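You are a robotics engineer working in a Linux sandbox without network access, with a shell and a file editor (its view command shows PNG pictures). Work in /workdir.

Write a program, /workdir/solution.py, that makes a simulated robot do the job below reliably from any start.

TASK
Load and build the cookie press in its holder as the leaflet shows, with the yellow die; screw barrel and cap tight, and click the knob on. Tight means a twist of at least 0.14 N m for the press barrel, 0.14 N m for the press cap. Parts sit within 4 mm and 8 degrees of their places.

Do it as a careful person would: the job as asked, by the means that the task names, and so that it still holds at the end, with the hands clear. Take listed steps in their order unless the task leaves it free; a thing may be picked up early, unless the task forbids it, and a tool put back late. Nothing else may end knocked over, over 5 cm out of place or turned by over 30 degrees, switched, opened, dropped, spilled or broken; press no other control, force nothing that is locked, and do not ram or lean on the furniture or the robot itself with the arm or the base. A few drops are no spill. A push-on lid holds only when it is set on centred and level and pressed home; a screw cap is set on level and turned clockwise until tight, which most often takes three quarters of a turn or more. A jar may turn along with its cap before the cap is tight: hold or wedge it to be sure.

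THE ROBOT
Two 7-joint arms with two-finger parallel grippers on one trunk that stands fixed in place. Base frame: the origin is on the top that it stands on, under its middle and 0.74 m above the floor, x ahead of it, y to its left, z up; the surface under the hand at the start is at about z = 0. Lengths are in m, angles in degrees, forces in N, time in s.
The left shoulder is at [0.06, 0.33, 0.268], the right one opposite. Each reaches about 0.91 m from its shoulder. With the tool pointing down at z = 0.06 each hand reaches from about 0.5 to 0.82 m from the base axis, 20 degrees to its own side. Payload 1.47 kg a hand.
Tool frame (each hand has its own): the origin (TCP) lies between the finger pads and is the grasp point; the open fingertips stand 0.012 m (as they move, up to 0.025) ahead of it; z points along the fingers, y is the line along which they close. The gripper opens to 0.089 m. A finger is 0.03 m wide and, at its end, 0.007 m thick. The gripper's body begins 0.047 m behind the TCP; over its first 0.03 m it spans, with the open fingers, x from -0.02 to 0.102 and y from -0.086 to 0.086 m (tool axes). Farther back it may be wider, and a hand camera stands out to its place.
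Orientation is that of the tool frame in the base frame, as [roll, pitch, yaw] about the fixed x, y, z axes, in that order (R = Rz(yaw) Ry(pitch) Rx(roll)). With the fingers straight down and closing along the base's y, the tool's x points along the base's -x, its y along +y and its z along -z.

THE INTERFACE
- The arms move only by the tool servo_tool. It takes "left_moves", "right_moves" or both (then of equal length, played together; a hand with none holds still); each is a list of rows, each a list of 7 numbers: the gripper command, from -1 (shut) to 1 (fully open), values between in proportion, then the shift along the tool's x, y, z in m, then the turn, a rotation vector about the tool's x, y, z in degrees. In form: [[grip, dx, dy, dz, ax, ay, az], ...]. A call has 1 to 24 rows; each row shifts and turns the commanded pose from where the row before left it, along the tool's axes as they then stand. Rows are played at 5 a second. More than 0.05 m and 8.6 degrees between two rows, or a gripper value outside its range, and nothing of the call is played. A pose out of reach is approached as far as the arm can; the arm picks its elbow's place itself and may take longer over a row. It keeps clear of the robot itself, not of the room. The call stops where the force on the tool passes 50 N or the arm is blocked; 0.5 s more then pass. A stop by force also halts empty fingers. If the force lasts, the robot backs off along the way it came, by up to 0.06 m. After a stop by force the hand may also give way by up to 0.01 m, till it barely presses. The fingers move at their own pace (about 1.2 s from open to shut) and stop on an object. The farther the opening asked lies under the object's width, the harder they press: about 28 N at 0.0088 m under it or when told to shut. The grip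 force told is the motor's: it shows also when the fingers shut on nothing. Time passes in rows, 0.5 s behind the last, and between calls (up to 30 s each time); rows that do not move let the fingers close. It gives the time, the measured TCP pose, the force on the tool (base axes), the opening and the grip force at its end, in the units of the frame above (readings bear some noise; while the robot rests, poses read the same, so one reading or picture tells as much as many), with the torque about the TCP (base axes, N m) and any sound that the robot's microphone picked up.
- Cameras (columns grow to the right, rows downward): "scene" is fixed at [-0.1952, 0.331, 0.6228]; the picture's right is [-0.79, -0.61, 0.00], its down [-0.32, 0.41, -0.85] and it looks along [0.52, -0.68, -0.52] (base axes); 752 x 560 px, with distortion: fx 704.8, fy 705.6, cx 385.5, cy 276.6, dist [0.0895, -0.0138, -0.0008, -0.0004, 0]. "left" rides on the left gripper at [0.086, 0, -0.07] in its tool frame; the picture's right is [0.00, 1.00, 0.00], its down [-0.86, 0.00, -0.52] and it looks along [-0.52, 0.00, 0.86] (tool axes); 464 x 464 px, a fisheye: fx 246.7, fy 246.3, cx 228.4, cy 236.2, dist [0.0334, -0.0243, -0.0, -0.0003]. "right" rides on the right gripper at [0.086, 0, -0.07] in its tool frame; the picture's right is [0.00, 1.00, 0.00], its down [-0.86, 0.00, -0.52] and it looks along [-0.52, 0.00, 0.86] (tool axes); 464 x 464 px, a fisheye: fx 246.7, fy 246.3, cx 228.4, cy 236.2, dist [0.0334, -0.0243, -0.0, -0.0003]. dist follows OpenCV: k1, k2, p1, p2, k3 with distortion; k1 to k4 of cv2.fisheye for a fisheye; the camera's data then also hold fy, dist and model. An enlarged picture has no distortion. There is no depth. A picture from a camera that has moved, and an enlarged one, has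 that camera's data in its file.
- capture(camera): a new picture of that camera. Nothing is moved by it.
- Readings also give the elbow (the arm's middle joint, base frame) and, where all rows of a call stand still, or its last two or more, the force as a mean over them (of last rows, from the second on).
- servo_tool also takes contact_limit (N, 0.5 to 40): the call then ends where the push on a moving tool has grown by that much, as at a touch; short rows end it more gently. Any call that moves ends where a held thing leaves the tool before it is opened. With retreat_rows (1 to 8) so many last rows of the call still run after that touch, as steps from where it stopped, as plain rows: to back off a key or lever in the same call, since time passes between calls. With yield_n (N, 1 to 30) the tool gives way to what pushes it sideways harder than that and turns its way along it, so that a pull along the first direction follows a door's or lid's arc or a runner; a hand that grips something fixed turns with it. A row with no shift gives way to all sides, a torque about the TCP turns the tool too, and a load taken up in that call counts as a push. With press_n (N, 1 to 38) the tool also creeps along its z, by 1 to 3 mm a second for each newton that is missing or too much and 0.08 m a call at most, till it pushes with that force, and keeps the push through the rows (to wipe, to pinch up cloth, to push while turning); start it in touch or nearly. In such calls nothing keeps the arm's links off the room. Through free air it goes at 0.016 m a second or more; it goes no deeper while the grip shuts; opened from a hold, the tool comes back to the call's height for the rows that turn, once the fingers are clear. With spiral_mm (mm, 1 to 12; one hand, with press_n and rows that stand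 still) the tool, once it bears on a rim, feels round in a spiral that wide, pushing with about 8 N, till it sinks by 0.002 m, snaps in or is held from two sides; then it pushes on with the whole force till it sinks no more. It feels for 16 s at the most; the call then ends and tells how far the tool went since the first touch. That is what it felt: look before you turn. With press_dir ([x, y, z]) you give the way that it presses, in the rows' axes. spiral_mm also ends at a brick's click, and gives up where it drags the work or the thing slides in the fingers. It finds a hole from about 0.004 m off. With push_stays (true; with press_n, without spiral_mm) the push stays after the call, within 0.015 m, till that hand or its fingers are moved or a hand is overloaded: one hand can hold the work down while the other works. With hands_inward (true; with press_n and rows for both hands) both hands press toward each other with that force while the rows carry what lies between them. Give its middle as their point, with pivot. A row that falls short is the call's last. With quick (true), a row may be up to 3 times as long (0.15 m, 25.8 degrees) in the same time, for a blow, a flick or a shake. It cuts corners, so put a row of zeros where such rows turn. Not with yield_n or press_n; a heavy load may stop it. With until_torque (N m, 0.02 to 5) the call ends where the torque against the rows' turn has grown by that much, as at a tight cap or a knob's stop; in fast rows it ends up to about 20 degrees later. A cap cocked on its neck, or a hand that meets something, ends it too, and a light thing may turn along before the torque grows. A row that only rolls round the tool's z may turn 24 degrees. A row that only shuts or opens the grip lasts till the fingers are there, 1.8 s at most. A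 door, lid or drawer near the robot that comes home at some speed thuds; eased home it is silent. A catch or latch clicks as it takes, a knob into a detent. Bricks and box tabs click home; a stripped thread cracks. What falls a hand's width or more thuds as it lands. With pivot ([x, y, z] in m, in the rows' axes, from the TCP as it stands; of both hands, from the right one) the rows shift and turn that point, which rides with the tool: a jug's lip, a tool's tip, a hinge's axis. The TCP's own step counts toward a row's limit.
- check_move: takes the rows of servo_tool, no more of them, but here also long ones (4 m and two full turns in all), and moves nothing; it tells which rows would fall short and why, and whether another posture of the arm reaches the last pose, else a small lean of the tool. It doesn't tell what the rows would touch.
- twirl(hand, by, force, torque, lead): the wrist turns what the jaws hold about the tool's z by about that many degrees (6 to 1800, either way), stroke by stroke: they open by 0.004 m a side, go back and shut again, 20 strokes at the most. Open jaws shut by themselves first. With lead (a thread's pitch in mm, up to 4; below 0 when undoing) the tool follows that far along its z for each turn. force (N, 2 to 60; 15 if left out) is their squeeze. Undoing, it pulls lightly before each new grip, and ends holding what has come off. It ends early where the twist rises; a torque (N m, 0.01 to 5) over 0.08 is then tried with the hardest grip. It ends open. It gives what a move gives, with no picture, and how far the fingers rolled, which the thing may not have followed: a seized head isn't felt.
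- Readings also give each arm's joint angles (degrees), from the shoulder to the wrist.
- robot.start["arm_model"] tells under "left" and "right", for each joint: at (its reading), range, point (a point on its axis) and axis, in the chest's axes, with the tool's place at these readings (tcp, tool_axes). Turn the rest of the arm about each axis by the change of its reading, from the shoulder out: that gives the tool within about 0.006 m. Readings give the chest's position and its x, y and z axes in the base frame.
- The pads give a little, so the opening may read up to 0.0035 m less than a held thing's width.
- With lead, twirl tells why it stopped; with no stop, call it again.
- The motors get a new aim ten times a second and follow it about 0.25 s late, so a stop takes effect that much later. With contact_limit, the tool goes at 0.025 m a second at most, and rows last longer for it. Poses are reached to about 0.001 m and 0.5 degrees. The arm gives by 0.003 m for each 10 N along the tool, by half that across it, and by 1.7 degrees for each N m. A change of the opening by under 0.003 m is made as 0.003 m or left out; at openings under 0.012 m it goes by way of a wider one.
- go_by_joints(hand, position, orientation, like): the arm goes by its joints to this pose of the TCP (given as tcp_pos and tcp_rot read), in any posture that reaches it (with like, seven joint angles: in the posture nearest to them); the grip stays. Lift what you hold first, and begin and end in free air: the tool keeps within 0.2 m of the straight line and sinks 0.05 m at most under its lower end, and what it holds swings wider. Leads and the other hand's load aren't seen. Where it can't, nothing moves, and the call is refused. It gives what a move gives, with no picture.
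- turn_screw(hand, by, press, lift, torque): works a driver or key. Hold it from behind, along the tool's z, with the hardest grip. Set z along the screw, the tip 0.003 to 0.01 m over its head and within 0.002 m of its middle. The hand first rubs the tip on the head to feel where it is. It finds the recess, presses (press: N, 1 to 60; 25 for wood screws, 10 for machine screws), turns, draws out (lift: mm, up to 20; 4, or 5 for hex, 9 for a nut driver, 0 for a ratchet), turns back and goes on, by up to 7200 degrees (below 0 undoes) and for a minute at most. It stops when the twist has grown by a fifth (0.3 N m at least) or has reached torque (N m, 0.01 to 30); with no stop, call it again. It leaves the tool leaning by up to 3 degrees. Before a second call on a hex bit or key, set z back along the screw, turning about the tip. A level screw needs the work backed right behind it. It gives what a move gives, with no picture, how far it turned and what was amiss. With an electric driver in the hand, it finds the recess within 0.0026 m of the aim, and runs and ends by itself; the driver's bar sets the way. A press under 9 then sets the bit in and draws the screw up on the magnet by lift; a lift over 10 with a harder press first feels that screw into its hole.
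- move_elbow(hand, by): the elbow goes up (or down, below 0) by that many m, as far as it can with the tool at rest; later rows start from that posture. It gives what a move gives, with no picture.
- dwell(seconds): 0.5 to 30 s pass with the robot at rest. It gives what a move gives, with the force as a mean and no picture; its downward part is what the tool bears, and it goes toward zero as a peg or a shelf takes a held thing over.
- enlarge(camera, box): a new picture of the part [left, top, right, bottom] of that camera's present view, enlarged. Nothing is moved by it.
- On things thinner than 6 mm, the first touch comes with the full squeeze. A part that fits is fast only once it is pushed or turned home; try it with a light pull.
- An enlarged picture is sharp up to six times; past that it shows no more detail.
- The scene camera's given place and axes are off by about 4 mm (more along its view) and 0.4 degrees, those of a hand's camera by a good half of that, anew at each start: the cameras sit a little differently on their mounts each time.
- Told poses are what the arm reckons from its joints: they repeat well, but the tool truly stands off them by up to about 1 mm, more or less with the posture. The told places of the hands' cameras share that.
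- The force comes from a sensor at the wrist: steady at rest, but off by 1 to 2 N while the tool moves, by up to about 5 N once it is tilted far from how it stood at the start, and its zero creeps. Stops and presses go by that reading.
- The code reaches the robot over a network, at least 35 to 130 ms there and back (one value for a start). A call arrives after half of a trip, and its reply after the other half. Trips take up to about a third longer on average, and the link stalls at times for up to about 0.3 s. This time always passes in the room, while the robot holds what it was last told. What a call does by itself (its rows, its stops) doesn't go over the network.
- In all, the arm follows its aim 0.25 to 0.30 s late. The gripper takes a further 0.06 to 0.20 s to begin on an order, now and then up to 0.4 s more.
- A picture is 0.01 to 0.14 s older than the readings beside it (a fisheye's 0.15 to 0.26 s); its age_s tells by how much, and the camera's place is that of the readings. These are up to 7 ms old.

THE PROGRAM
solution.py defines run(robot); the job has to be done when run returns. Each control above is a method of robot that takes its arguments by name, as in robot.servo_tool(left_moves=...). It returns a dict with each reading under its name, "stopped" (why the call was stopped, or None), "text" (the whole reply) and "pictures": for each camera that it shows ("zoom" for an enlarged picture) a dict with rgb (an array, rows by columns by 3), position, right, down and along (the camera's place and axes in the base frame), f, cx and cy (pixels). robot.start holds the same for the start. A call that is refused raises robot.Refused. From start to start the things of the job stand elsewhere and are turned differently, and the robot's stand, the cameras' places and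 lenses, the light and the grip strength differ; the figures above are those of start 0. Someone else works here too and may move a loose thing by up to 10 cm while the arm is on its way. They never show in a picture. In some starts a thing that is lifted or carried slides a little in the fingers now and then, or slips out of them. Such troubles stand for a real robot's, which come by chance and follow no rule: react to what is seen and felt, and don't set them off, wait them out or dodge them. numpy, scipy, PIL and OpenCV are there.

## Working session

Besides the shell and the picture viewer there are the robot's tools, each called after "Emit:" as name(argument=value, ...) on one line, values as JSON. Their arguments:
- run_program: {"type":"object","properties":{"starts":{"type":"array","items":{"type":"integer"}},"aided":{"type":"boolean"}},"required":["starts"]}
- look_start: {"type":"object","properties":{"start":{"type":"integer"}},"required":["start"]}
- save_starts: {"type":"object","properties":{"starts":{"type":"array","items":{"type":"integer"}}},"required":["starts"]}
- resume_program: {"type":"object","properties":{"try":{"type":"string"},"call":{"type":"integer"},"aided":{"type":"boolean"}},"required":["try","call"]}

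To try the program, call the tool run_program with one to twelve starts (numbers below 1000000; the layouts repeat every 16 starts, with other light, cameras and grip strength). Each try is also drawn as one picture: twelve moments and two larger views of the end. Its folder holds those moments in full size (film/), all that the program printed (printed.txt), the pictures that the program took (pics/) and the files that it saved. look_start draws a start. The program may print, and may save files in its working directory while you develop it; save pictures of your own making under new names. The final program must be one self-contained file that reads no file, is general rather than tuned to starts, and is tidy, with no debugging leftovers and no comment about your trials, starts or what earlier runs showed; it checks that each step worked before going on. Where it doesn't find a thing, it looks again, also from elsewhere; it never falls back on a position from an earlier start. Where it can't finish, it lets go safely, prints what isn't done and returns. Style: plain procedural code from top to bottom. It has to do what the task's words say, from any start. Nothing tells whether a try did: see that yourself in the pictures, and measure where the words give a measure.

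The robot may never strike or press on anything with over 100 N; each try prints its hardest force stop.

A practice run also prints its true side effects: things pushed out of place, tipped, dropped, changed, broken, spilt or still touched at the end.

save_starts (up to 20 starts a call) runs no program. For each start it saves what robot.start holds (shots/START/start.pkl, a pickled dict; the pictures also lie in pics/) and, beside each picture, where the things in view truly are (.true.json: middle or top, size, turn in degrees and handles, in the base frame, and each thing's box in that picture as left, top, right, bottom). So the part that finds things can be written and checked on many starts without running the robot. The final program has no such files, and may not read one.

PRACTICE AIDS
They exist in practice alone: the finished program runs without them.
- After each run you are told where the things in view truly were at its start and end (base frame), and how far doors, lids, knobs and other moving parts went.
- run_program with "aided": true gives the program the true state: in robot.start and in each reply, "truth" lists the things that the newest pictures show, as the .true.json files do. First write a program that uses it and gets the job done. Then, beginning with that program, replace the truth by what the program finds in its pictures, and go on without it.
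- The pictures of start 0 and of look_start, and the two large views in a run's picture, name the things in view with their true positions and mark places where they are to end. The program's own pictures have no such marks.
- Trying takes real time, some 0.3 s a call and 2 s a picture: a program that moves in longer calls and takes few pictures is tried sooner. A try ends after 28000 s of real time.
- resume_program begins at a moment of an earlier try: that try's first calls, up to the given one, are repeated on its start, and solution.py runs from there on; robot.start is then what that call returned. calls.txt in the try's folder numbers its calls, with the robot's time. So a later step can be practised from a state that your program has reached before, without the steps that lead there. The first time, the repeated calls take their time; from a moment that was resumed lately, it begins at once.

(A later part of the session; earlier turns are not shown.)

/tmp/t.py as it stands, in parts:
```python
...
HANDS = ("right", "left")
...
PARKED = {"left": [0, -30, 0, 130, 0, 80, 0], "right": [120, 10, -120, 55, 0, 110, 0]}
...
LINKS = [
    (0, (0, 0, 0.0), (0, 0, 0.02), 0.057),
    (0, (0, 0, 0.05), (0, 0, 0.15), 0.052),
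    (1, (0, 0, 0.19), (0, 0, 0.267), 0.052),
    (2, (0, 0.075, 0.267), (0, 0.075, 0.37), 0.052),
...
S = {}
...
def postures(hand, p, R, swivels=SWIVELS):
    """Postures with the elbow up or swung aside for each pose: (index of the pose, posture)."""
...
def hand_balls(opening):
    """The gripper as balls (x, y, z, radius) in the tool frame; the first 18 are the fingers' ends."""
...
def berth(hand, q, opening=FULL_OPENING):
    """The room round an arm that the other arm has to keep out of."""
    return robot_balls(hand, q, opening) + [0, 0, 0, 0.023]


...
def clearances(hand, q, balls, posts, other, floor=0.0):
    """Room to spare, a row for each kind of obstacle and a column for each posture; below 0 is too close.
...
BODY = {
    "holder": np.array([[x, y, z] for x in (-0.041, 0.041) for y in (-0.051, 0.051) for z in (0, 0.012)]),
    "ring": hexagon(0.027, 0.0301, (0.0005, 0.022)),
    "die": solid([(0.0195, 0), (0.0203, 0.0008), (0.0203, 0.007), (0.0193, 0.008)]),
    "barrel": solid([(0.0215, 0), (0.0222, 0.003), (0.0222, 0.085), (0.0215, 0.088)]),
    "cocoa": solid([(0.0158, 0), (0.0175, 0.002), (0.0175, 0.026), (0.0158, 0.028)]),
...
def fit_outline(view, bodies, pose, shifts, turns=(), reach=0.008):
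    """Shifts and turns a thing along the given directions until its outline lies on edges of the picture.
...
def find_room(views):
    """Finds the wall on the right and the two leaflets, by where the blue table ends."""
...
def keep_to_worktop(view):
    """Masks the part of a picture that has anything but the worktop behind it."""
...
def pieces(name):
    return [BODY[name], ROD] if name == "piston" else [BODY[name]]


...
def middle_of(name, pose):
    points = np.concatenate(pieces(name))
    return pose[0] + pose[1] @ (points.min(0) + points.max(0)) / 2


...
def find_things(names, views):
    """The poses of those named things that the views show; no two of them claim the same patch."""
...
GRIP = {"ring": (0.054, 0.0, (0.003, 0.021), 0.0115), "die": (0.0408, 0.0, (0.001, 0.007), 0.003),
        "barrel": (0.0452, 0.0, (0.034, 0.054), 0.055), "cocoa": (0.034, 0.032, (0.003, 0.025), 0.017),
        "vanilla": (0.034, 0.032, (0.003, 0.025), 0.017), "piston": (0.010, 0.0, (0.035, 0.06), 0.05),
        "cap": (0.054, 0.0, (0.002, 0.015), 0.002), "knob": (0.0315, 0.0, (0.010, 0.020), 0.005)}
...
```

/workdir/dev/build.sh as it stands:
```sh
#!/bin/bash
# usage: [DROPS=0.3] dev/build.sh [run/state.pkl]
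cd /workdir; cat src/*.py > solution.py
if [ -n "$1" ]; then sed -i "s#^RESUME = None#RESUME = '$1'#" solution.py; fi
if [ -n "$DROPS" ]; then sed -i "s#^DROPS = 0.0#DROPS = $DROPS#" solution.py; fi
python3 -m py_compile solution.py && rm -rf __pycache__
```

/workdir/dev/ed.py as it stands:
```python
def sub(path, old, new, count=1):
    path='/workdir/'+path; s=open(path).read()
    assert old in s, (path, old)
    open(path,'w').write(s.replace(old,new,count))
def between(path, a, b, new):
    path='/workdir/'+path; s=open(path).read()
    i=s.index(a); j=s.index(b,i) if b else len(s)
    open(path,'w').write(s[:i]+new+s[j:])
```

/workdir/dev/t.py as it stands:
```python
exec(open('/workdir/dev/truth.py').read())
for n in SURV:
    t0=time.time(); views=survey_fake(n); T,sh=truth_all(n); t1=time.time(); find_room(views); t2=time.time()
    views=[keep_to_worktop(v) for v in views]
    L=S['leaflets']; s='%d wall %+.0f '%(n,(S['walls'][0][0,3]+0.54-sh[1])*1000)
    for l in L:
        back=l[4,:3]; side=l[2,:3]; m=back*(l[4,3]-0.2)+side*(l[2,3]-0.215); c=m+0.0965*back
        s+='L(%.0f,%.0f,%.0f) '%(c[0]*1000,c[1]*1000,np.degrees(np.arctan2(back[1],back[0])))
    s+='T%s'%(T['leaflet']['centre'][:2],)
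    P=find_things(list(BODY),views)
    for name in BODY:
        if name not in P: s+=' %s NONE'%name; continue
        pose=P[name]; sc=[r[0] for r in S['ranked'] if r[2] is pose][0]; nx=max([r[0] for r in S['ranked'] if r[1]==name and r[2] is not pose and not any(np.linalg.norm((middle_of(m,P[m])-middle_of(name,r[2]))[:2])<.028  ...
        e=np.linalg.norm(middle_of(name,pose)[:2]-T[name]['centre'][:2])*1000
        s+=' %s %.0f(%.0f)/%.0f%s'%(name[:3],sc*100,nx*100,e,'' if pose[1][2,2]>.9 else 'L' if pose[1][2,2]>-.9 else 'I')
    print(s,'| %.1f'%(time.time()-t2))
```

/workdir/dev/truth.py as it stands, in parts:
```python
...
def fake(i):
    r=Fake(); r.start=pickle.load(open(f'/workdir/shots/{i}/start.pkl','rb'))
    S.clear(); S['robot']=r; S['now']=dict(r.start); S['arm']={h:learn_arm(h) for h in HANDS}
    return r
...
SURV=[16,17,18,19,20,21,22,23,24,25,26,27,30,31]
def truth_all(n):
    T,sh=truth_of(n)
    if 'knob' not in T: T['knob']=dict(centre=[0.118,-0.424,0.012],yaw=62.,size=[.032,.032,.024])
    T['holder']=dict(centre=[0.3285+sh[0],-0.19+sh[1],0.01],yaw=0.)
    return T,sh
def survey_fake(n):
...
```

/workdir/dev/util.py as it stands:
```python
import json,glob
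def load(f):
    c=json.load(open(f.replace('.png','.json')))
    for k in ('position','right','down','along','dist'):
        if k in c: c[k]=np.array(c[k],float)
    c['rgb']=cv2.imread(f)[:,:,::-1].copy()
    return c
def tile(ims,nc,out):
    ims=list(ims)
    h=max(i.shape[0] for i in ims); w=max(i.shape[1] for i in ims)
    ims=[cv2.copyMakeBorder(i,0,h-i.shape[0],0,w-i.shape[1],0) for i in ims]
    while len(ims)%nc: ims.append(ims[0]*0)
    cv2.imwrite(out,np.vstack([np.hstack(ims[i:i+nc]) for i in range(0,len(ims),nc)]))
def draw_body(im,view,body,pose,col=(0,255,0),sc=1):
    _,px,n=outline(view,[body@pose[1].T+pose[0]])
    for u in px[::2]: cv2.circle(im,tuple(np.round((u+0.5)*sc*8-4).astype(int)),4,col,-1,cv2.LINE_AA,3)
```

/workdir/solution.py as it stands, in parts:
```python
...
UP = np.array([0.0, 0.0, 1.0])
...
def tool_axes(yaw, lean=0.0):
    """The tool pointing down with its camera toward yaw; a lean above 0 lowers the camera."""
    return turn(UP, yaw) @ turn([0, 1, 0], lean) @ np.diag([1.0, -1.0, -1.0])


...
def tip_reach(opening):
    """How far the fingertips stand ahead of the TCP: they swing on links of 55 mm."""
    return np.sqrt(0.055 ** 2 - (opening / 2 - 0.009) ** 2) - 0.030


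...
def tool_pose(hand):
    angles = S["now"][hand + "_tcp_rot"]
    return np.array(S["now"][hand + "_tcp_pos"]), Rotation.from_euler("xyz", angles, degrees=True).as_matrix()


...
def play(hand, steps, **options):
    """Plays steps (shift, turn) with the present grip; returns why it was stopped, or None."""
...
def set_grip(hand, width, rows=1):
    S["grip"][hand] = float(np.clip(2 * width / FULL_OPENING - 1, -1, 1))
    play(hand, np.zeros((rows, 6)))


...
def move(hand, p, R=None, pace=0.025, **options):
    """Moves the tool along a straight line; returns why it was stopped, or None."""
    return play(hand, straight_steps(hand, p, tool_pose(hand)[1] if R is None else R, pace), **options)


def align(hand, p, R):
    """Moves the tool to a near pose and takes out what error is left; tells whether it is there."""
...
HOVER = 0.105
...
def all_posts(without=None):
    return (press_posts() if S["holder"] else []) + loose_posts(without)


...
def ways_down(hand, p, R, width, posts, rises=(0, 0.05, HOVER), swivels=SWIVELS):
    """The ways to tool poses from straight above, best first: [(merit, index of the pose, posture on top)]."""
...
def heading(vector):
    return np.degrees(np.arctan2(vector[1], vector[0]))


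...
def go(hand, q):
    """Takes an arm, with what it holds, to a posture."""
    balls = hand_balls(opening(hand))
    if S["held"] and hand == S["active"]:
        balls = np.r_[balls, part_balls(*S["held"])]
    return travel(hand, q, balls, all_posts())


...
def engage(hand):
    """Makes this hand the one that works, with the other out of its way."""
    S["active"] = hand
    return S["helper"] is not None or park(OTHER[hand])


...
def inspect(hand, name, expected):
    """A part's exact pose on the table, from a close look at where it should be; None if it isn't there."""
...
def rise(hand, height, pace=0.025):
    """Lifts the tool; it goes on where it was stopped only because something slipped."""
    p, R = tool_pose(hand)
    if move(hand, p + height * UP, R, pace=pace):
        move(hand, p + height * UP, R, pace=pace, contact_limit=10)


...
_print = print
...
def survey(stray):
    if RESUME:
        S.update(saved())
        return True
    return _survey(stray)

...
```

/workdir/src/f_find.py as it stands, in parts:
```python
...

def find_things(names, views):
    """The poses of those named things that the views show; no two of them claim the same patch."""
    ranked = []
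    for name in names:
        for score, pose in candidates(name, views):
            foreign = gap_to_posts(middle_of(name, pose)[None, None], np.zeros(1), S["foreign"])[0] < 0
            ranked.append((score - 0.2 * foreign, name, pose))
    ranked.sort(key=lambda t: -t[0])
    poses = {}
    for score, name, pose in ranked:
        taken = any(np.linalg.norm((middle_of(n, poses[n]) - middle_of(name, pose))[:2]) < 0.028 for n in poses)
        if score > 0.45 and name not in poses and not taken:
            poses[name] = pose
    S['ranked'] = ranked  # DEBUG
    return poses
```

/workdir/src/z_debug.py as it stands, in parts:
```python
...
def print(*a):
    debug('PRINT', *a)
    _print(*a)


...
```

```bash
cd /workdir; cat > dev/t18.py <<'EOF'
exec(open('/workdir/dev/truth.py').read())
fake(15); arm=S['arm']; S.update(pickle.load(open('/workdir/runs/033_start15/s452_knob.pkl','rb'))); S['arm']=arm
D=pickle.load(open(sorted(glob.glob('/workdir/runs/*/probe.pkl'))[-1],'rb'))
foot=S['arm']['right']['foot']; rows=[]
for w,p,R,b,a,l,why in D:
    idx,q=postures('right',p,R[None],[0,-15,15,-50])
    c=clearances('right',q,hand_balls(w),[],berth('left',PARKED['left']))[[5,6]].max(1)*1000 if len(q) else [np.nan]*2
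    B=hand_balls(w); P=B[:,:3]@R.T+p; d=np.linalg.norm(P[:,:2]-foot[:2],axis=1)-B[:,3]; k=np.argmin(d)
    rows.append((p[2]*1000,l,a,b,*c,d[k]*1000,k,P[k,2]*1000,'another' in why))
for r in sorted(rows): print(' '.join('%5.0f'%x for x in r))
EOF
cat src/[a-i]_*.py dev/t18.py > /tmp/t.py; python3 /tmp/t.py
```

```text
   26   -67    42   -58    24    -7    75    15    28     0
   26   -66    10   -49    37    -2    80    15    28     1
   26   -62    -4     8    36    -3    80     6    26     1
   26   -56    11     4    35    -3    80    15    24     1
   26   -47   -62   -22   nan   nan    79     6    21     0
   26   -46     5   -36   nan   nan    71    36   139     1
   26   -46    30   -54   nan   nan    72    15    20     1
   26   -45    -1   -12   nan   nan    68    36   139     1
   26   -43   -49     6    19    -5    78     6    19     0
   26   -42     1     2   nan   nan    65    36   139     0
   26   -41    36   -48   nan   nan    72    36   138     0
   26   -40    37   -55   nan   nan    71    15    18     1
   26   -40   -18    -4   nan   nan    68    36   138     0
   26   -37    12   -51   nan   nan    66    36   137     0
   26   -33    41   -27     3    -7    68    36   135     0
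   26   -32   -14   -19     3    11    68    36   134     0
   26   -31    28   -14     4     5    69    36   134     0
   26   -31    20   -45   nan   nan    67    36   133     0
   26    25    17   -32   nan   nan    74     0    12     0
   26    26    49   -22   nan   nan    77     0    13     0
   26    28   -24   -11    16   -10    72     9    13     0
   26    30    18   -52    14   -14    69     0    14     0
   26    30     9   -26    19   -10    73     0    14     0
   26    31    50   -42    12    -9    74     0    15     0
   26    32    32   -42    16   -10    73     0    15     0
   26    36   -38   -13    17    -9    74     9    16     0
   26    37    18     1    21   -10    73     0    17     0
   26    41   -50   -24    15    -8    75     9    18     0
   26    41    52   -45    12   -10    73     0    18     0
   26    41   -55   -28    13    -8    75     9    18     0
   26    41    28    -9    22    -9    74     0    18     0
   26    43    54   -15    17    -5    78     0    19     0
   26    45    49    -6    19    -5    78     0    20     0
   26    46   -11    -2    25   -10    73     9    20     0
   26    46    56   -47    13    -9    74     0    20     0
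   60   -66    42   -32    35     5    82    15    62     0
   60   -61    51   -58    24    -1    76    15    60     0
   60   -57   -18   -24   nan   nan    81     6    59     0
   60   -54    24    -4   nan   nan    87    15    57     0
   60   -53    56   -33   nan   nan    82    15    57     0
   60   -50    40   -22   nan   nan    85    15    56     0
   60   -34    48   -40    12     3    76    36   169     0
   60   -31    32   -25     3     6    67    36   167     0
   60   -30    24   -50     1    10    65    36   167     0
   60    26    44   -30    24     4    83     0    47     0
   60    28    48   -39    21     2    80     0    47     0
   60    29    63   -41    10     3    76    21    93     0
   60    32    50    -5    25     6    85     0    49     0
   60    33    26   -11    33     7    85     0    49     0
   60    39    63   -38    15     4    81    21    89     0
   60    41    25   -31    35     5    83     0    52     0
   60    42    33     4    36     8    86     0    53     0
   60    44    14   -43    36     3    81     0    53     0
   60    45    20   -37    37     5    83     0    54     0
   60    46   -58     4    26     8    85     9    54     0
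   60    49    26   -50    34     2    80     0    55     0
   60    49   -41    -1    35     8    85     9    55     0
   60    50    16   -46    37     3    81     0    56     0
  130   -58    29   -40   nan   nan    74    15   129     0
  130   -56    37   -58   nan   nan    72    15   128     0
  130   -56   -55    -4    51    30   108     6   128     1
  130   -54     3   -56    22    -4    74    15   127     0
  130   -54    -8     5    23    -4    73     6   127     0
  130   -54    16   -33   nan   nan    74    15   127     0
  130   -53   -19    -9    26    -3    74     6   127     0
  130   -47    24   -58    16    -4    74    15   124     0
  130   -46   -37   -21    46    24   102     6   124     1
  130   -44    25   -35    13    -3    75    15   123     0
  130   -40   -55    10    47    31   108     6   122     1
  130   -40    17   -53    -0    -4    64    36   242     0
  130   -38   -37   -27    40    31   105    36   241     1
  130   -35   -25    -7    14    16    79    36   240     1
  130   -35   -52    -8    41    31   107    36   240     1
  130   -34    23   -58    -7    -3    58    36   240     0
  130   -34    63   -56     6    -5    71    29   162     0
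  130   -33    63   -42     6    -4    71    29   162     0
  130    26    34   -17    17    -5    73     0   117     0
  130    29    62   -24     4    -5    69    21   163     0
  130    29    53   -24    12    -5    73     0   118     0
  130    30    52   -12    12    -5    73     0   118     0
  130    34    29    -9    21    -5    73     0   120     0
  130    35    15   -47    23    -5    72     0   120     0
  130    35   -13   -28    22    -7    71     9   120     0
  130    37   -58     7    11    -5    73     9   121     0
  130    42    12   -34    27    -5    73     0   123     0
  130    45    22   -16    27    -4    73     0   124     0
  130    46    27   -38    26    -5    73     0   124     0
  130    46   -33   -18    25    -4    74     9   124     0
  130    49   -47     9    20    -4    73     9   125     0
  130    50   -49     6    19    -4    73     9   126     0
```

```bash
cd /workdir; cat > /tmp/e.py <<'EOF'
exec(open('/workdir/dev/ed.py').read())
sub('src/a_head.py','''    (0, (0, 0, 0.0), (0, 0, 0.02), 0.057),
    (0, (0, 0, 0.05), (0, 0, 0.15), 0.052),
''','''    (0, (0.008, 0, 0.02), (0.008, 0, 0.05), 0.051),
    (0, (0, 0, 0.0), (0, 0, 0.15), 0.052),
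''')
EOF
python3 /tmp/e.py; cat > dev/t21.py <<'EOF'
exec(open('/workdir/dev/truth.py').read())
def debug(*a): pass
E={}
for n in SURV:
    views=survey_fake(n); S.update(foreign=[],shunned={h:[] for h in HANDS}); find_room(views); views=[keep_to_worktop(v) for v in views]
    P=find_things(list(BODY),views); T,sh=truth_all(n)
    for name in GRIP:
        pose=P[name]; c=np.array(T[name]['centre'][:2])
        near=sorted(views,key=lambda v:np.linalg.norm(v['eye']-pose[0]))[:5]
        fits=[fit_outline(v,pieces(name),pose,np.eye(3)[:2]) for v in near]
        good=[middle_of(name,p)[:2] for p,s in fits if s>0.5]
        m=np.median(good,axis=0) if good else middle_of(name,pose)[:2]
        E.setdefault(name,[]).append((np.linalg.norm(middle_of(name,pose)[:2]-c)*1000,np.linalg.norm(m-c)*1000,len(good)))
for name,e in E.items(): e=np.array(e); print(name,'before',e[:,0].mean().round(1),e[:,0].max().round(1),'after',e[:,1].mean().round(1),e[:,1].max().round(1),e[:,2].mean().round(1))
print(np.round(E['knob'],1).T)
EOF
cat src/[a-i]_*.py dev/t21.py > /tmp/t.py; python3 /tmp/t.py
```

```text
ring before 2.3 3.5 after 1.9 3.3 3.4
die before 1.7 2.9 after 1.5 3.0 4.3
barrel before 1.8 3.1 after 2.3 5.1 2.2
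cocoa before 1.7 2.8 after 1.8 3.8 4.5
vanilla before 1.8 3.2 after 1.9 4.4 4.4
piston before 1.6 3.5 after 1.9 3.8 3.9
cap before 2.0 6.0 after 1.5 4.8 4.4
knob before 3.7 8.3 after 1.8 5.2 4.4
[[7.9 1.7 2.5 8.3 1.6 3.  1.9 3.9 1.5 2.7 3.3 3.9 3.2 6.4]
 [2.  1.6 2.2 5.2 1.1 2.5 0.5 0.3 2.3 0.4 2.2 1.2 0.5 2.6]
 [4.  5.  4.  4.  5.  5.  4.  4.  4.  4.  5.  4.  5.  4. ]]
```

```bash
cd /workdir; cat > /tmp/e.py <<'EOF'
exec(open('/workdir/dev/ed.py').read())
sub('src/f_find.py','''def find_things(names, views):''','''def by_outline(views, name, pose):
    """A thing's pose with its place taken from its outline in the nearest views."""
    near = sorted(views, key=lambda view: np.linalg.norm(view["eye"] - pose[0]))[:5]
    fits = [fit_outline(view, pieces(name), pose, np.eye(3)[:2]) for view in near]
    return np.median([fit[0] for fit, support in fits if support > 0.5] or [pose[0]], axis=0), pose[1]


def find_things(names, views):''')
sub('src/f_find.py','''            poses[name] = pose
''','''            # The dark knob's colour runs into its shadow.
            poses[name] = by_outline(views, name, pose) if name == "knob" else pose
''')
EOF
python3 /tmp/e.py; cat > dev/x2.py <<'EOF'

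def fit(name):
    if name != "ring":
        S["built"].append(name)
        return True
    for part, hand, shift in (("cap", "left", (0.0, -0.03, 0)), ("die", "left", (0, -0.03, 0)), ("cocoa", "right", (0.03, 0, 0))):
      for k, (lean, force) in enumerate(((0, 3), (0, 6), (25, 3), (25, 6))):
        sh = np.array(shift) * (-1) ** k
        pose = S["things"][part]
        body = BODY[part] @ pose[1].T + pose[0]
        R = np.array([tool_axes(heading(sh) + a, lean) for a in (0., 180.)])
        tips = tip_reach(0.0) * R[:, :, 2] + 0.015 * np.sign(lean) * R[:, :, 0]
        p = np.r_[body.mean(0)[:2], body[:, 2].max()] - tips
        ways = ways_down(hand, p, R, 0.0, all_posts(part))
        if not ways:
            _print(part, lean, 'no way'); continue
        _, i, q = ways[0]
        set_grip(hand, 0.0); engage(hand); go(hand, q)
        new = inspect(hand, part, pose) or pose
        p, R = p[i] + middle_of(part, new) - middle_of(part, pose), R[i]
        align(hand, p + 0.03 * UP, R)
        t = move(hand, p - 0.01 * UP, R, pace=0.004, contact_limit=2)
        z0 = (tool_pose(hand)[0] - p)[2]
        play(hand, [np.zeros(6)] * 4 + [np.r_[R.T @ sh / 15, 0, 0, 0]] * 15, press_n=force, press_dir=(-R[2]).tolist())
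        F, z1 = S["now"][hand + "_wrist_force"], (tool_pose(hand)[0] - p)[2]
        rise(hand, HOVER)
        end = inspect(hand, part, (new[0] + sh / 2, new[1]))
        _print(part, lean, force, 'cam', i, bool(t), 'z %.1f %.1f' % (z0 * 1000, z1 * 1000), F, 'moved', None if end is None else (np.round((end[0] - new[0]) * 1000), end[1][2, 2]), sh)
        S["things"][part] = end or new
    S["built"].append(name)
    return True

def fit_knob():
    return True
def press_posts(_f=press_posts):
    b, S["built"] = S["built"], []
    r = _f(); S["built"] = b
    return r
EOF
dev/build.sh 033_start15/s049_ring.pkl; cat dev/x2.py >> solution.py; sed -i 's/^        S.update(saved())/        S.update({k: v for k, v in saved().items() if k != "arm"})/; s/^    return saved()\[.arm.\]\[hand\] if RESUME else _learn_arm(hand)/    return _learn_arm(hand) if "arm_model" in S["robot"].start else saved()["arm"][hand]/' solution.py; grep -c . runs/033_start15/calls.txt; sed -n 48,50p runs/033_start15/calls.txt
```

```text
2424
48 73.8 s go_by_joints
49 73.9 s enlarge
50 77.6 s go_by_joints
```

Emit:
resume_program(try="033_start15", call=49)

```text
start 15: the program ran to its end; ended at 270 s after 144 calls; force stops 0; side effects: none; picture: runs/040_start15/film.png
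truly, at the start (base frame, m): press ring middle [0.182, -0.285, 0.011], turned 58.0 degrees; press die middle [0.389, -0.084, 0.004], turned -33.0 degrees; cocoa dough middle [0.288, -0.298, 0.014], turned -39.0 degrees; vanilla dough middle [0.215, -0.364, 0.014], turned -155.0 degrees; press piston middle [0.298, -0.409, 0.035], turned -51.0 degrees; press barrel middle [0.471, 0.009, 0.022], turned 93.0 degrees; press cap middle [0.195, -0.079, 0.008], turned -157.0 degrees; press die middle [0.343, 0.01, 0.004], turned -90.0 degrees; leaflet middle [0.583, -0.268, 0.133], turned -92.0 degrees; round mould cup middle [0.408, 0.145, 0.015], turned -90.0 degrees; hexagon mould cup middle [0.328, 0.145, 0.015], turned -106.0 degrees; press die middle [0.258, 0.01, 0.004], turned -90.0 degrees; mould button middle [0.438, 0.23, 0.008], turned -90.0 degrees; square mould cup middle [0.248, 0.153, 0.015], turned -98.0 degrees; mould button middle [0.243, 0.212, 0.008], turned -90.0 degrees; leaflet middle [0.622, 0.34, 0.133], turned -90.0 degrees
truly, at the end (base frame, m): press ring middle [0.182, -0.285, 0.011], turned 58.0 degrees; press die middle [0.388, -0.085, 0.004], turned -33.0 degrees; cocoa dough middle [0.265, -0.298, 0.014], turned -38.0 degrees; vanilla dough middle [0.215, -0.364, 0.014], turned -155.0 degrees; press piston middle [0.298, -0.409, 0.035], turned -51.0 degrees; press barrel middle [0.471, 0.009, 0.022], turned 93.0 degrees; press cap middle [0.196, -0.081, 0.008], turned -157.0 degrees; leaflet middle [0.622, 0.34, 0.133], turned -90.0 degrees; mould button middle [0.438, 0.23, 0.008], turned -90.0 degrees; mould spring middle [0.243, 0.33, 0.01], turned -90.0 degrees; mould button middle [0.243, 0.27, 0.008], turned -90.0 degrees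; round mould cup middle [0.408, 0.145, 0.015], turned -90.0 degrees; hexagon mould cup middle [0.328, 0.145, 0.015], turned -106.0 degrees; mould button middle [0.243, 0.212, 0.008], turned -90.0 degrees; square stamp middle [0.408, 0.527, 0.032], turned -81.0 degrees; round stamp middle [0.328, 0.535, 0.032], turned -90.0 degrees
cap 0 3 cam 0 True z 0.4 0.4 [-0.1, 1.3, 3.0] moved (array([  1., -29.,   0.]), np.float64(1.0)) [ 0.   -0.03  0.  ]
cap 0 6 cam 1 True z 0.3 0.2 [0.0, -2.2, 6.2] moved (array([-0., 28.,  0.]), np.float64(1.0)) [-0.    0.03 -0.  ]
cap 25 3 cam 0 True z -0.6 -0.8 [0.0, 1.3, 3.1] moved (array([  0., -29.,   0.]), np.float64(1.0)) [ 0.   -0.03  0.  ]
cap 25 6 cam 1 True z -0.5 -0.8 [0.6, -1.8, 5.9] moved (array([ 1., 28.,  0.]), np.float64(1.0)) [-0.    0.03 -0.  ]
die 0 3 cam 0 True z 0.4 0.3 [0.3, 1.0, 2.9] moved (array([ -1., -29.,   0.]), np.float64(1.0)) [ 0.   -0.03  0.  ]
die 0 6 cam 1 True z 0.5 0.2 [0.2, -1.5, 5.6] moved (array([ 1., 27.,  0.]), np.float64(1.0)) [-0.    0.03 -0.  ]
die 25 3 cam 0 True z -2.2 -3.1 [0.6, 1.0, 3.0] moved None [ 0.   -0.03  0.  ]
die 25 6 cam 1 True z -2.4 -2.8 [0.3, -1.9, 6.8] moved (array([-1., 30.,  0.]), np.float64(1.0)) [-0.    0.03 -0.  ]
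cocoa 0 3 cam 0 True z -3.1 -2.9 [-1.4, -0.6, 4.7] moved (array([20., -0.,  0.]), np.float64(1.0)) [0.03 0.   0.  ]
cocoa 0 6 cam 1 True z -3.0 -4.6 [2.0, -0.2, 5.5] moved (array([-27.,  -0.,   0.]), np.float64(1.0)) [-0.03 -0.   -0.  ]
cocoa 25 3 cam 0 True z -0.1 -3.9 [0.6, 0.2, 2.2] moved (array([ 9., -1.,  0.]), np.float64(1.0)) [0.03 0.   0.  ]
cocoa 25 6 cam 1 True z 0.3 -5.0 [2.4, 1.0, 5.7] moved (array([-25.,   0.,   0.]), np.float64(1.0)) [-0.03 -0.   -0.  ]
Not fitted: knob
```

```bash
cd /workdir; ls; wc -l src/*.py; cat dev/build.sh
```

```text
dev
pics
runs
shots
solution.py
src
src_027
start0
v
   63 src/a_head.py
  185 src/b_arm.py
  126 src/c_move.py
  131 src/d_see.py
  115 src/e_fit.py
  240 src/f_find.py
  248 src/g_plan.py
  323 src/h_hold.py
  464 src/i_build.py
  129 src/z_debug.py
 2024 total
#!/bin/bash
# usage: [DROPS=0.3] dev/build.sh [run/state.pkl]
cd /workdir; cat src/*.py > solution.py
if [ -n "$1" ]; then sed -i "s#^RESUME = None#RESUME = '$1'#" solution.py; fi
if [ -n "$DROPS" ]; then sed -i "s#^DROPS = 0.0#DROPS = $DROPS#" solution.py; fi
python3 -m py_compile solution.py && rm -rf __pycache__
```

```bash
cd /workdir; cat src/a_head.py src/b_arm.py src/c_move.py
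```

```text
"""Loads and builds the cookie press in its holder.

The parts are found in the hand cameras' pictures and fitted in the leaflet's order. One hand, the
builder, fits them all from straight above. A part that it can't take that way (it lies on its side,
or stands too near the wall or the robot) is first set upright on a free spot.
Lengths are in m, angles in degrees, forces in N.
"""
import cv2
import numpy as np
from scipy import ndimage
from scipy.optimize import least_squares
from scipy.spatial.transform import Rotation

HANDS = ("right", "left")
OTHER = {"left": "right", "right": "left"}
PARKED = {"left": [0, -30, 0, 130, 0, 80, 0], "right": [120, 10, -120, 55, 0, 110, 0]}
SWIVELS = (0, -25, 25, -50, 50, -80, 80)
UP = np.array([0.0, 0.0, 1.0])
FULL_OPENING = 0.089
LEAFLET_WIDTH = 0.42
FOLDED = np.array([0.0, 0.0, 0.0, 180.0, 0.0, 0.0, 0.0])

# The arm's links as capsules (link, from, to, radius), measured from its foot in the posture FOLDED.
LINKS = [
    (0, (0.008, 0, 0.02), (0.008, 0, 0.05), 0.051),
    (0, (0, 0, 0.0), (0, 0, 0.15), 0.052),
    (1, (0, 0, 0.19), (0, 0, 0.267), 0.052),
    (2, (0, 0.075, 0.267), (0, 0.075, 0.37), 0.052),
    (2, (0, 0.035, 0.395), (0, 0, 0.42), 0.05),
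    (3, (0, 0, 0.46), (0.01, 0.03, 0.51), 0.05),
    (3, (0.03, 0.025, 0.54), (0.0525, 0.015, 0.56), 0.052),
    (4, (0.0525, -0.08, 0.56), (0.12, -0.06, 0.49), 0.055),
    (4, (0.13, -0.01, 0.46), (0.13, 0, 0.39), 0.047),
    (5, (0.13, -0.02, 0.35), (0.13, -0.055, 0.30), 0.036),
    (5, (0.13, -0.058, 0.26), (0.13, -0.06, 0.2185), 0.04),
    (6, (0.13, 0, 0.2185), (0.206, 0, 0.215), 0.044),
    (6, (0.17, 0, 0.19), (0.206, 0, 0.15), 0.042),
]
# The mast between the arms as balls (x, y, z, radius).
MAST = [(0, 0, 0.02, 0.055), (0, 0, 0.065, 0.045), (0.035, 0, 0.11, 0.04), (-0.06, 0, 0.11, 0.045)] + [
    (0, 0, z, 0.03) for z in np.arange(0.11, 0.9, 0.04)]

# What the program knows so far: the robot, its last readings and the things on the table.
S = {}


def turn(axis, degrees):
    """Rotation matrix (or a stack of them) about a unit axis."""
    return Rotation.from_rotvec(np.radians(np.asarray(degrees, float))[..., None] * np.asarray(axis, float)).as_matrix()


def unit(vector):
    return vector / np.linalg.norm(vector, axis=-1, keepdims=True)


def angle_between(a, b):
    return np.degrees(np.arccos(np.clip(np.sum(unit(a) * unit(b), axis=-1), -1, 1)))


def tool_axes(yaw, lean=0.0):
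    """The tool pointing down with its camera toward yaw; a lean above 0 lowers the camera."""
    return turn(UP, yaw) @ turn([0, 1, 0], lean) @ np.diag([1.0, -1.0, -1.0])


# ---------------------------------------------------------------- the arms' geometry

def link_frames(points, axes, change):
    """How each link is turned and shifted by a change of the joint angles (one change a row)."""
    R = np.tile(np.eye(3), (len(change), 1, 1))
    t = np.zeros((len(change), 3))
    frames = [(R, t)]
    for i in range(7):
        pivot = R @ points[i] + t
        R = R @ turn(axes[i], change[:, i])
        t = pivot - R @ points[i]
        frames.append((R, t))
    return frames


def learn_arm(hand):
    """Restates the robot's arm model in the posture FOLDED and covers the links with balls."""
    start = S["robot"].start
    model = start["arm_model"][hand]
    points = np.array(model["point"]) + start["chest position"]
    axes = unit(np.array(model["axis"]))
    frames = [(R[0], t[0]) for R, t in link_frames(points, axes, (FOLDED - model["at"])[None])]
    R, t = frames[7]
    arm = {"points": np.array([Ri @ p + ti for (Ri, ti), p in zip(frames, points)]),
           "axes": np.array([Ri @ a for (Ri, _), a in zip(frames, axes)]),
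           "tcp": R @ (np.array(model["tcp"]) + start["chest position"]) + t,
           "tool": R @ Rotation.from_matrix(np.array(model["tool_axes"]).T).as_matrix()}
    # The joints keep off their stops, and neither the elbow nor the wrist is stretched straight.
    arm["low"], arm["high"] = (np.array(model["range"]) + np.c_[[8, 8, 8, 42, 8, 8, 5], [-8, -8, -8, -3, -8, -8, -5]]).T
    arm["low"][5] = 10
    arm["foot"] = arm["points"][0] * [1, 1, 0]
    balls = []
    for link, a, b, radius in LINKS:
        count = int(np.linalg.norm(np.subtract(a, b)) / 0.045) + 2
        balls += [(link, *(arm["foot"] + p), radius) for p in np.linspace(a, b, count)]
    arm["balls"] = np.array(balls)
    return arm


def forward(hand, q):
    """TCP places, tool axes and link frames for a stack of postures."""
    arm = S["arm"][hand]
    frames = link_frames(arm["points"], arm["axes"], np.atleast_2d(q) - FOLDED)
    R, t = frames[7]
    return R @ arm["tcp"] + t, R @ arm["tool"], frames


def inverse(hand, p, R, q, joints=range(7), rounds=10):
    """Postures near q that reach the poses (p, R) by the given joints, and which of them are sound."""
    arm, joints, q = S["arm"][hand], list(joints), np.array(q, float)
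    for _ in range(rounds):
        tcp, tool, frames = forward(hand, q)
        error = np.c_[p - tcp, 0.3 * Rotation.from_matrix(R @ tool.transpose(0, 2, 1)).as_rotvec()]
        axes = np.stack([frames[i][0] @ arm["axes"][i] for i in joints], 1)
        points = np.stack([frames[i][0] @ arm["points"][i] + frames[i][1] for i in joints], 1)
        J = np.concatenate([np.cross(axes, tcp[:, None] - points), 0.3 * axes], 2)
        step = (J @ np.linalg.solve(J.transpose(0, 2, 1) @ J + 2e-5 * np.eye(6), error[..., None]))[..., 0]
        q[:, joints] += np.degrees(step / np.maximum(1, np.abs(step).max(1, keepdims=True) / 0.5))
    q[:, 6] = (q[:, 6] + 180) % 360 - 180
    return q, (np.linalg.norm(error, axis=1) < 0.001) & np.all((q > arm["low"]) & (q < arm["high"]), axis=1)


def postures(hand, p, R, swivels=SWIVELS):
    """Postures with the elbow up or swung aside for each pose: (index of the pose, posture)."""
    arm = S["arm"][hand]
    index = np.repeat(np.arange(len(R)), len(swivels))
    p, R = np.broadcast_to(p, (len(R), 3))[index], R[index]
    wrist = p - 0.25 * R[:, :, 2] - arm["foot"]
    bearing = np.degrees(np.arctan2(wrist[:, 1], wrist[:, 0]))
    roll = (bearing - np.degrees(np.arctan2(R[:, 0, 1], -R[:, 1, 1])) + 180) % 360 - 180
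    sense = np.sign(arm["axes"][0, 2])
    q = np.tile([0.0, 0, 0, 135, 0, 45, 0], (len(index), 1))
    q[:, 2] = np.tile(swivels, len(index) // len(swivels))
    q[:, 0], q[:, 6] = sense * bearing - q[:, 2], sense * roll
    q, sound = inverse(hand, p, R, q, joints=(0, 1, 3, 4, 5, 6), rounds=14)
    return index[sound], q[sound]


def tip_reach(opening):
    """How far the fingertips stand ahead of the TCP: they swing on links of 55 mm."""
    return np.sqrt(0.055 ** 2 - (opening / 2 - 0.009) ** 2) - 0.030


def hand_balls(opening):
    """The gripper as balls (x, y, z, radius) in the tool frame; the first 18 are the fingers' ends."""
    tip, y = tip_reach(opening), opening / 2
    sides = (-1, 1)
    balls = [(x, s * (y + r - 0.0005), tip - back, r) for s in sides for x in (-0.0115, 0, 0.0115)
             for back, r in ((0.0035, 0.004), (0.012, 0.0045), (0.023, 0.0055))]
    for s in sides:
        balls += [(x, s * (y + 0.008), tip - 0.036, 0.009) for x in (-0.008, 0.008)]
        balls += [(0, s * (y + 0.017), tip - 0.048, 0.013), (0, s * (y + 0.026), tip - 0.062, 0.015),
                  (0, s * 0.033, -0.068, 0.021), (0, s * 0.026, -0.097, 0.03), (0, s * 0.042, -0.14, 0.014),
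                  (-0.037, s * 0.01, -0.11, 0.02)]
    balls += [(0, 0, -0.068, 0.022), (0, 0, -0.13, 0.04), (0.086, 0, -0.074, 0.022), (0.058, 0, -0.097, 0.012)]
    return np.array(balls)


def arm_balls(hand, frames):
    balls = S["arm"][hand]["balls"]
    links = balls[:, 0].astype(int)
    centres = np.stack([frames[k][0] @ p + frames[k][1] for k, p in zip(links, balls[:, 1:4])], 1)
    return centres, balls[:, 4], links


def robot_balls(hand, q, opening=FULL_OPENING):
    """An arm and its gripper in one posture, as balls in the base frame."""
    tcp, tool, frames = forward(hand, q)
    centres, radii, _ = arm_balls(hand, frames)
    gripper = hand_balls(opening)
    return np.r_[np.c_[centres[0], radii], np.c_[gripper[:, :3] @ tool[0].T + tcp[0], gripper[:, 3]]]


def berth(hand, q, opening=FULL_OPENING):
    """The room round an arm that the other arm has to keep out of."""
    return robot_balls(hand, q, opening) + [0, 0, 0, 0.023]


def gap_to_balls(centres, radii, others, other_radii):
    square = (np.sum(centres ** 2, -1)[..., None] + np.sum(others ** 2, -1)[..., None, :]
              - 2 * centres @ np.swapaxes(others, -1, -2))
    return (np.sqrt(np.maximum(square, 0)) - radii[:, None] - other_radii).min(axis=(1, 2))


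def gap_to_room(centres, radii):
    """Least distance from the balls to the walls and the leaflets, each bounded by planes."""
    gap = np.full(len(centres), 1.0)
    for planes in S["walls"] + S["leaflets"]:
        gap = np.minimum(gap, ((centres @ planes[:, :3].T - planes[:, 3]).max(2) - radii).min(1))
    return gap


def gap_to_posts(centres, radii, posts):
    """Least distance from the balls to upright cylinders (x, y, radius, height)."""
    gap = np.full(len(centres), 1.0)
    for x, y, radius, height in posts:
        aside = np.hypot(centres[..., 0] - x, centres[..., 1] - y) - radius
        above = centres[..., 2] - height
        outside = np.hypot(np.maximum(aside, 0), np.maximum(above, 0)) + np.minimum(np.maximum(aside, above), 0)
        gap = np.minimum(gap, (outside - radii).min(1))
    return gap


def clearances(hand, q, balls, posts, other, floor=0.0):
    """Room to spare, a row for each kind of obstacle and a column for each posture; below 0 is too close.

    balls are the gripper and its load, posts the things on the table, other the other arm's balls.
    """
    tcp, tool, frames = forward(hand, q)
    centres, radii, links = arm_balls(hand, frames)
    gripper = np.einsum("nij,kj->nki", tool, balls[:, :3]) + tcp[:, None]
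    end = np.concatenate([centres[:, links >= 5], gripper[:, 18:]], 1)
    end_radii = np.r_[radii[links >= 5], balls[18:, 3]]
    moving = np.concatenate([centres[:, links >= 2], gripper], 1)
    moving_radii = np.r_[radii[links >= 2], balls[:, 3]]
    mast = np.array(MAST)
    gaps = [gap_to_room(centres[:, links >= 2], radii[links >= 2]) - 0.015,
            gap_to_room(gripper, balls[:, 3]) - 0.005,
            gap_to_posts(gripper, balls[:, 3], posts) - 0.002,
            gap_to_posts(centres[:, links >= 4], radii[links >= 4], posts) - 0.015,
            (centres[:, links >= 4, 2] - radii[links >= 4]).min(1) - 0.03,
            gap_to_balls(end, end_radii, centres[:, links <= 2], radii[links <= 2]) - 0.014,
            gap_to_balls(gripper[:, :18], balls[:18, 3], centres[:, links == 0], radii[links == 0]) - 0.026,
            gap_to_balls(moving, moving_radii, mast[:, :3], mast[:, 3]) - 0.008,
            gap_to_balls(moving, moving_radii, other[:, :3], other[:, 3]) - 0.012]
    if floor:
        gaps.append((gripper[..., 2] - balls[:, 3]).min(1) - floor)
    else:
        body = len(hand_balls(0.0))
        gaps.append((gripper[:, 18:body, 2] - balls[18:body, 3]).min(1) - 0.005)
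    return np.array(gaps)


def clearance(hand, q, *scene):
    return clearances(hand, q, *scene).min(0)


def wedge(middle, back, width):
    """A leaflet on its stand, as planes (normal, offset), from the middle of its front edge."""
    side = np.cross(UP, back)
    face = -0.892 * back + 0.452 * UP
    return np.array([[*face, face @ middle], [*UP, 0.268], [*side, side @ middle + width / 2],
                     [*-side, -side @ middle + width / 2], [*back, back @ middle + 0.2]])


# ---------------------------------------------------------------- moving

def call(control, **arguments):
    """Calls one of the robot's controls and keeps its readings."""
    reply = getattr(S["robot"], control)(**arguments)
    if "left_tcp_pos" in reply:
        S["now"] = reply
    return reply


def tool_pose(hand):
    angles = S["now"][hand + "_tcp_rot"]
    return np.array(S["now"][hand + "_tcp_pos"]), Rotation.from_euler("xyz", angles, degrees=True).as_matrix()


def posture(hand):
    return np.array(S["now"][hand + "_joint angles"])


def opening(hand):
    return S["now"][hand + "_width"]


def play(hand, steps, **options):
    """Plays steps (shift, turn) with the present grip; returns why it was stopped, or None."""
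    rows = [[S["grip"][hand]] + [float(x) for x in step] for step in steps]
    for first in range(0, len(rows), 24):
        reply = call("servo_tool", **{hand + "_moves": rows[first:first + 24]}, **options)
        if reply["stopped"]:
            return reply["stopped"]
    return None


def set_grip(hand, width, rows=1):
    S["grip"][hand] = float(np.clip(2 * width / FULL_OPENING - 1, -1, 1))
    play(hand, np.zeros((rows, 6)))


def straight_steps(hand, p, R, pace):
    p0, R0 = tool_pose(hand)
    swing = Rotation.from_matrix(R0.T @ R).as_rotvec(degrees=True)
    count = int(max(np.linalg.norm(p - p0) / pace, np.linalg.norm(swing) / 8)) + 1
    axes = R0 @ Rotation.from_rotvec(np.arange(count)[:, None] * swing / count, degrees=True).as_matrix()
    return [np.r_[Ri.T @ (p - p0), swing] / count for Ri in axes]


def move(hand, p, R=None, pace=0.025, **options):
    """Moves the tool along a straight line; returns why it was stopped, or None."""
    return play(hand, straight_steps(hand, p, tool_pose(hand)[1] if R is None else R, pace), **options)


def align(hand, p, R):
    """Moves the tool to a near pose and takes out what error is left; tells whether it is there."""
    for _ in range(4):
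        p0, R0 = tool_pose(hand)
        if np.linalg.norm(p - p0) < 0.0003 and Rotation.from_matrix(R0.T @ R).magnitude() < 0.005:
            break
        if move(hand, p, R):
            break
    return np.linalg.norm(p - tool_pose(hand)[0]) < 0.002


def is_clear(hand, corners, scene, need):
    """Which of some routes, given by their corner postures (route, corner, joint), keep the room needed."""
    share = np.linspace(0, 1, 26)[1:, None]
    q = corners[:, :-1, None] * (1 - share) + corners[:, 1:, None] * share
    return np.all(clearances(hand, q.reshape(-1, 7), *scene) >= need, axis=0).reshape(len(corners), -1).all(1)


def find_route(hand, goal, balls, posts, direct):
    """Corner postures of a clear way through joint space that keeps the hand up, or None."""
    start = posture(hand)
    tcp, tool, _ = forward(hand, [start, goal])
    lowest = (np.einsum("nj,kj->nk", tool[:, 2], balls[:, :3]) + tcp[:, 2:] - balls[:, 3]).min()
    scene = balls, posts, other_arm(hand), max(min(S["headroom"], lowest - 0.006), 0.001)
    need = np.minimum(0.003, clearances(hand, [start, goal], *scene).min(1, keepdims=True) - 0.001)
    if direct and is_clear(hand, np.array([[start, goal]]), scene, need)[0]:
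        return [goal]
    for shares, spread in (([0.5], 8), ([0.5], 18), ([0.1, 0.9], 12), ([0.5], 30), ([0.1, 0.9], 22), ([0.2, 0.8], 35)):
        vias = start + np.array(shares)[:, None] * (goal - start)
        vias = vias + S["random"].normal(size=(400, len(shares), 7)) * spread * [1, 1, 1, 1, 1, 1, 2.5]
        vias = np.clip(vias, S["arm"][hand]["low"], S["arm"][hand]["high"])
        vias = vias[clearance(hand, vias.reshape(-1, 7), *scene).reshape(400, -1).min(1) > 0.01][:60]
        if len(vias):
            routes = np.concatenate([np.tile(start, (len(vias), 1, 1)), vias, np.tile(goal, (len(vias), 1, 1))], 1)
            length = np.linalg.norm(np.diff(routes, axis=1) * [1, 1, 1, 1, 1, 1, 0.4], axis=2).sum(1)
            length[~is_clear(hand, routes, scene, need)] = np.inf
            if np.isfinite(length.min()):
                return list(routes[np.argmin(length), 1:])
    return None


def other_arm(hand):
    """The other arm as it stands now."""
    return berth(OTHER[hand], posture(OTHER[hand]), opening(OTHER[hand]))


def follow(hand, route):
    """Takes the arm along a route in short legs, shorter with a load; returns why it was stopped, or None."""
    for corner in route:
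        start = posture(hand)
        length = np.linalg.norm(np.diff(forward(hand, np.linspace(start, corner, 8))[0], axis=0), axis=1).sum()
        count = int(max(*np.abs(corner - start) / [35, 35, 35, 35, 45, 45, 170], length / 0.07 if S["held"] else 0)) + 1
        for q in np.linspace(start, corner, count + 1)[1:]:
            tcp, tool, _ = forward(hand, q)
            angles = Rotation.from_matrix(tool[0]).as_euler("xyz", degrees=True)
            reply = call("go_by_joints", hand=hand, position=tcp[0].tolist(), orientation=angles.tolist(), like=q.tolist())
            if reply["stopped"]:
                return reply["stopped"]
    return None


def travel(hand, goal, balls, posts):
    """Takes the arm to a posture through free air; tells whether it got there. If there is no way, plans shun that posture."""
    for direct in (True, False, False):
        route = find_route(hand, np.asarray(goal, float), balls, posts, direct)
        try:
            if route:
                return not follow(hand, route)
        except S["robot"].Refused:
            debug('REFUSED', hand, np.round(posture(hand)), np.round(goal))  # DEBUG
            continue
    debug('NO WAY', hand, np.round(posture(hand)), np.round(goal))  # DEBUG
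    S["shunned"][hand].append(goal)
    return False
```

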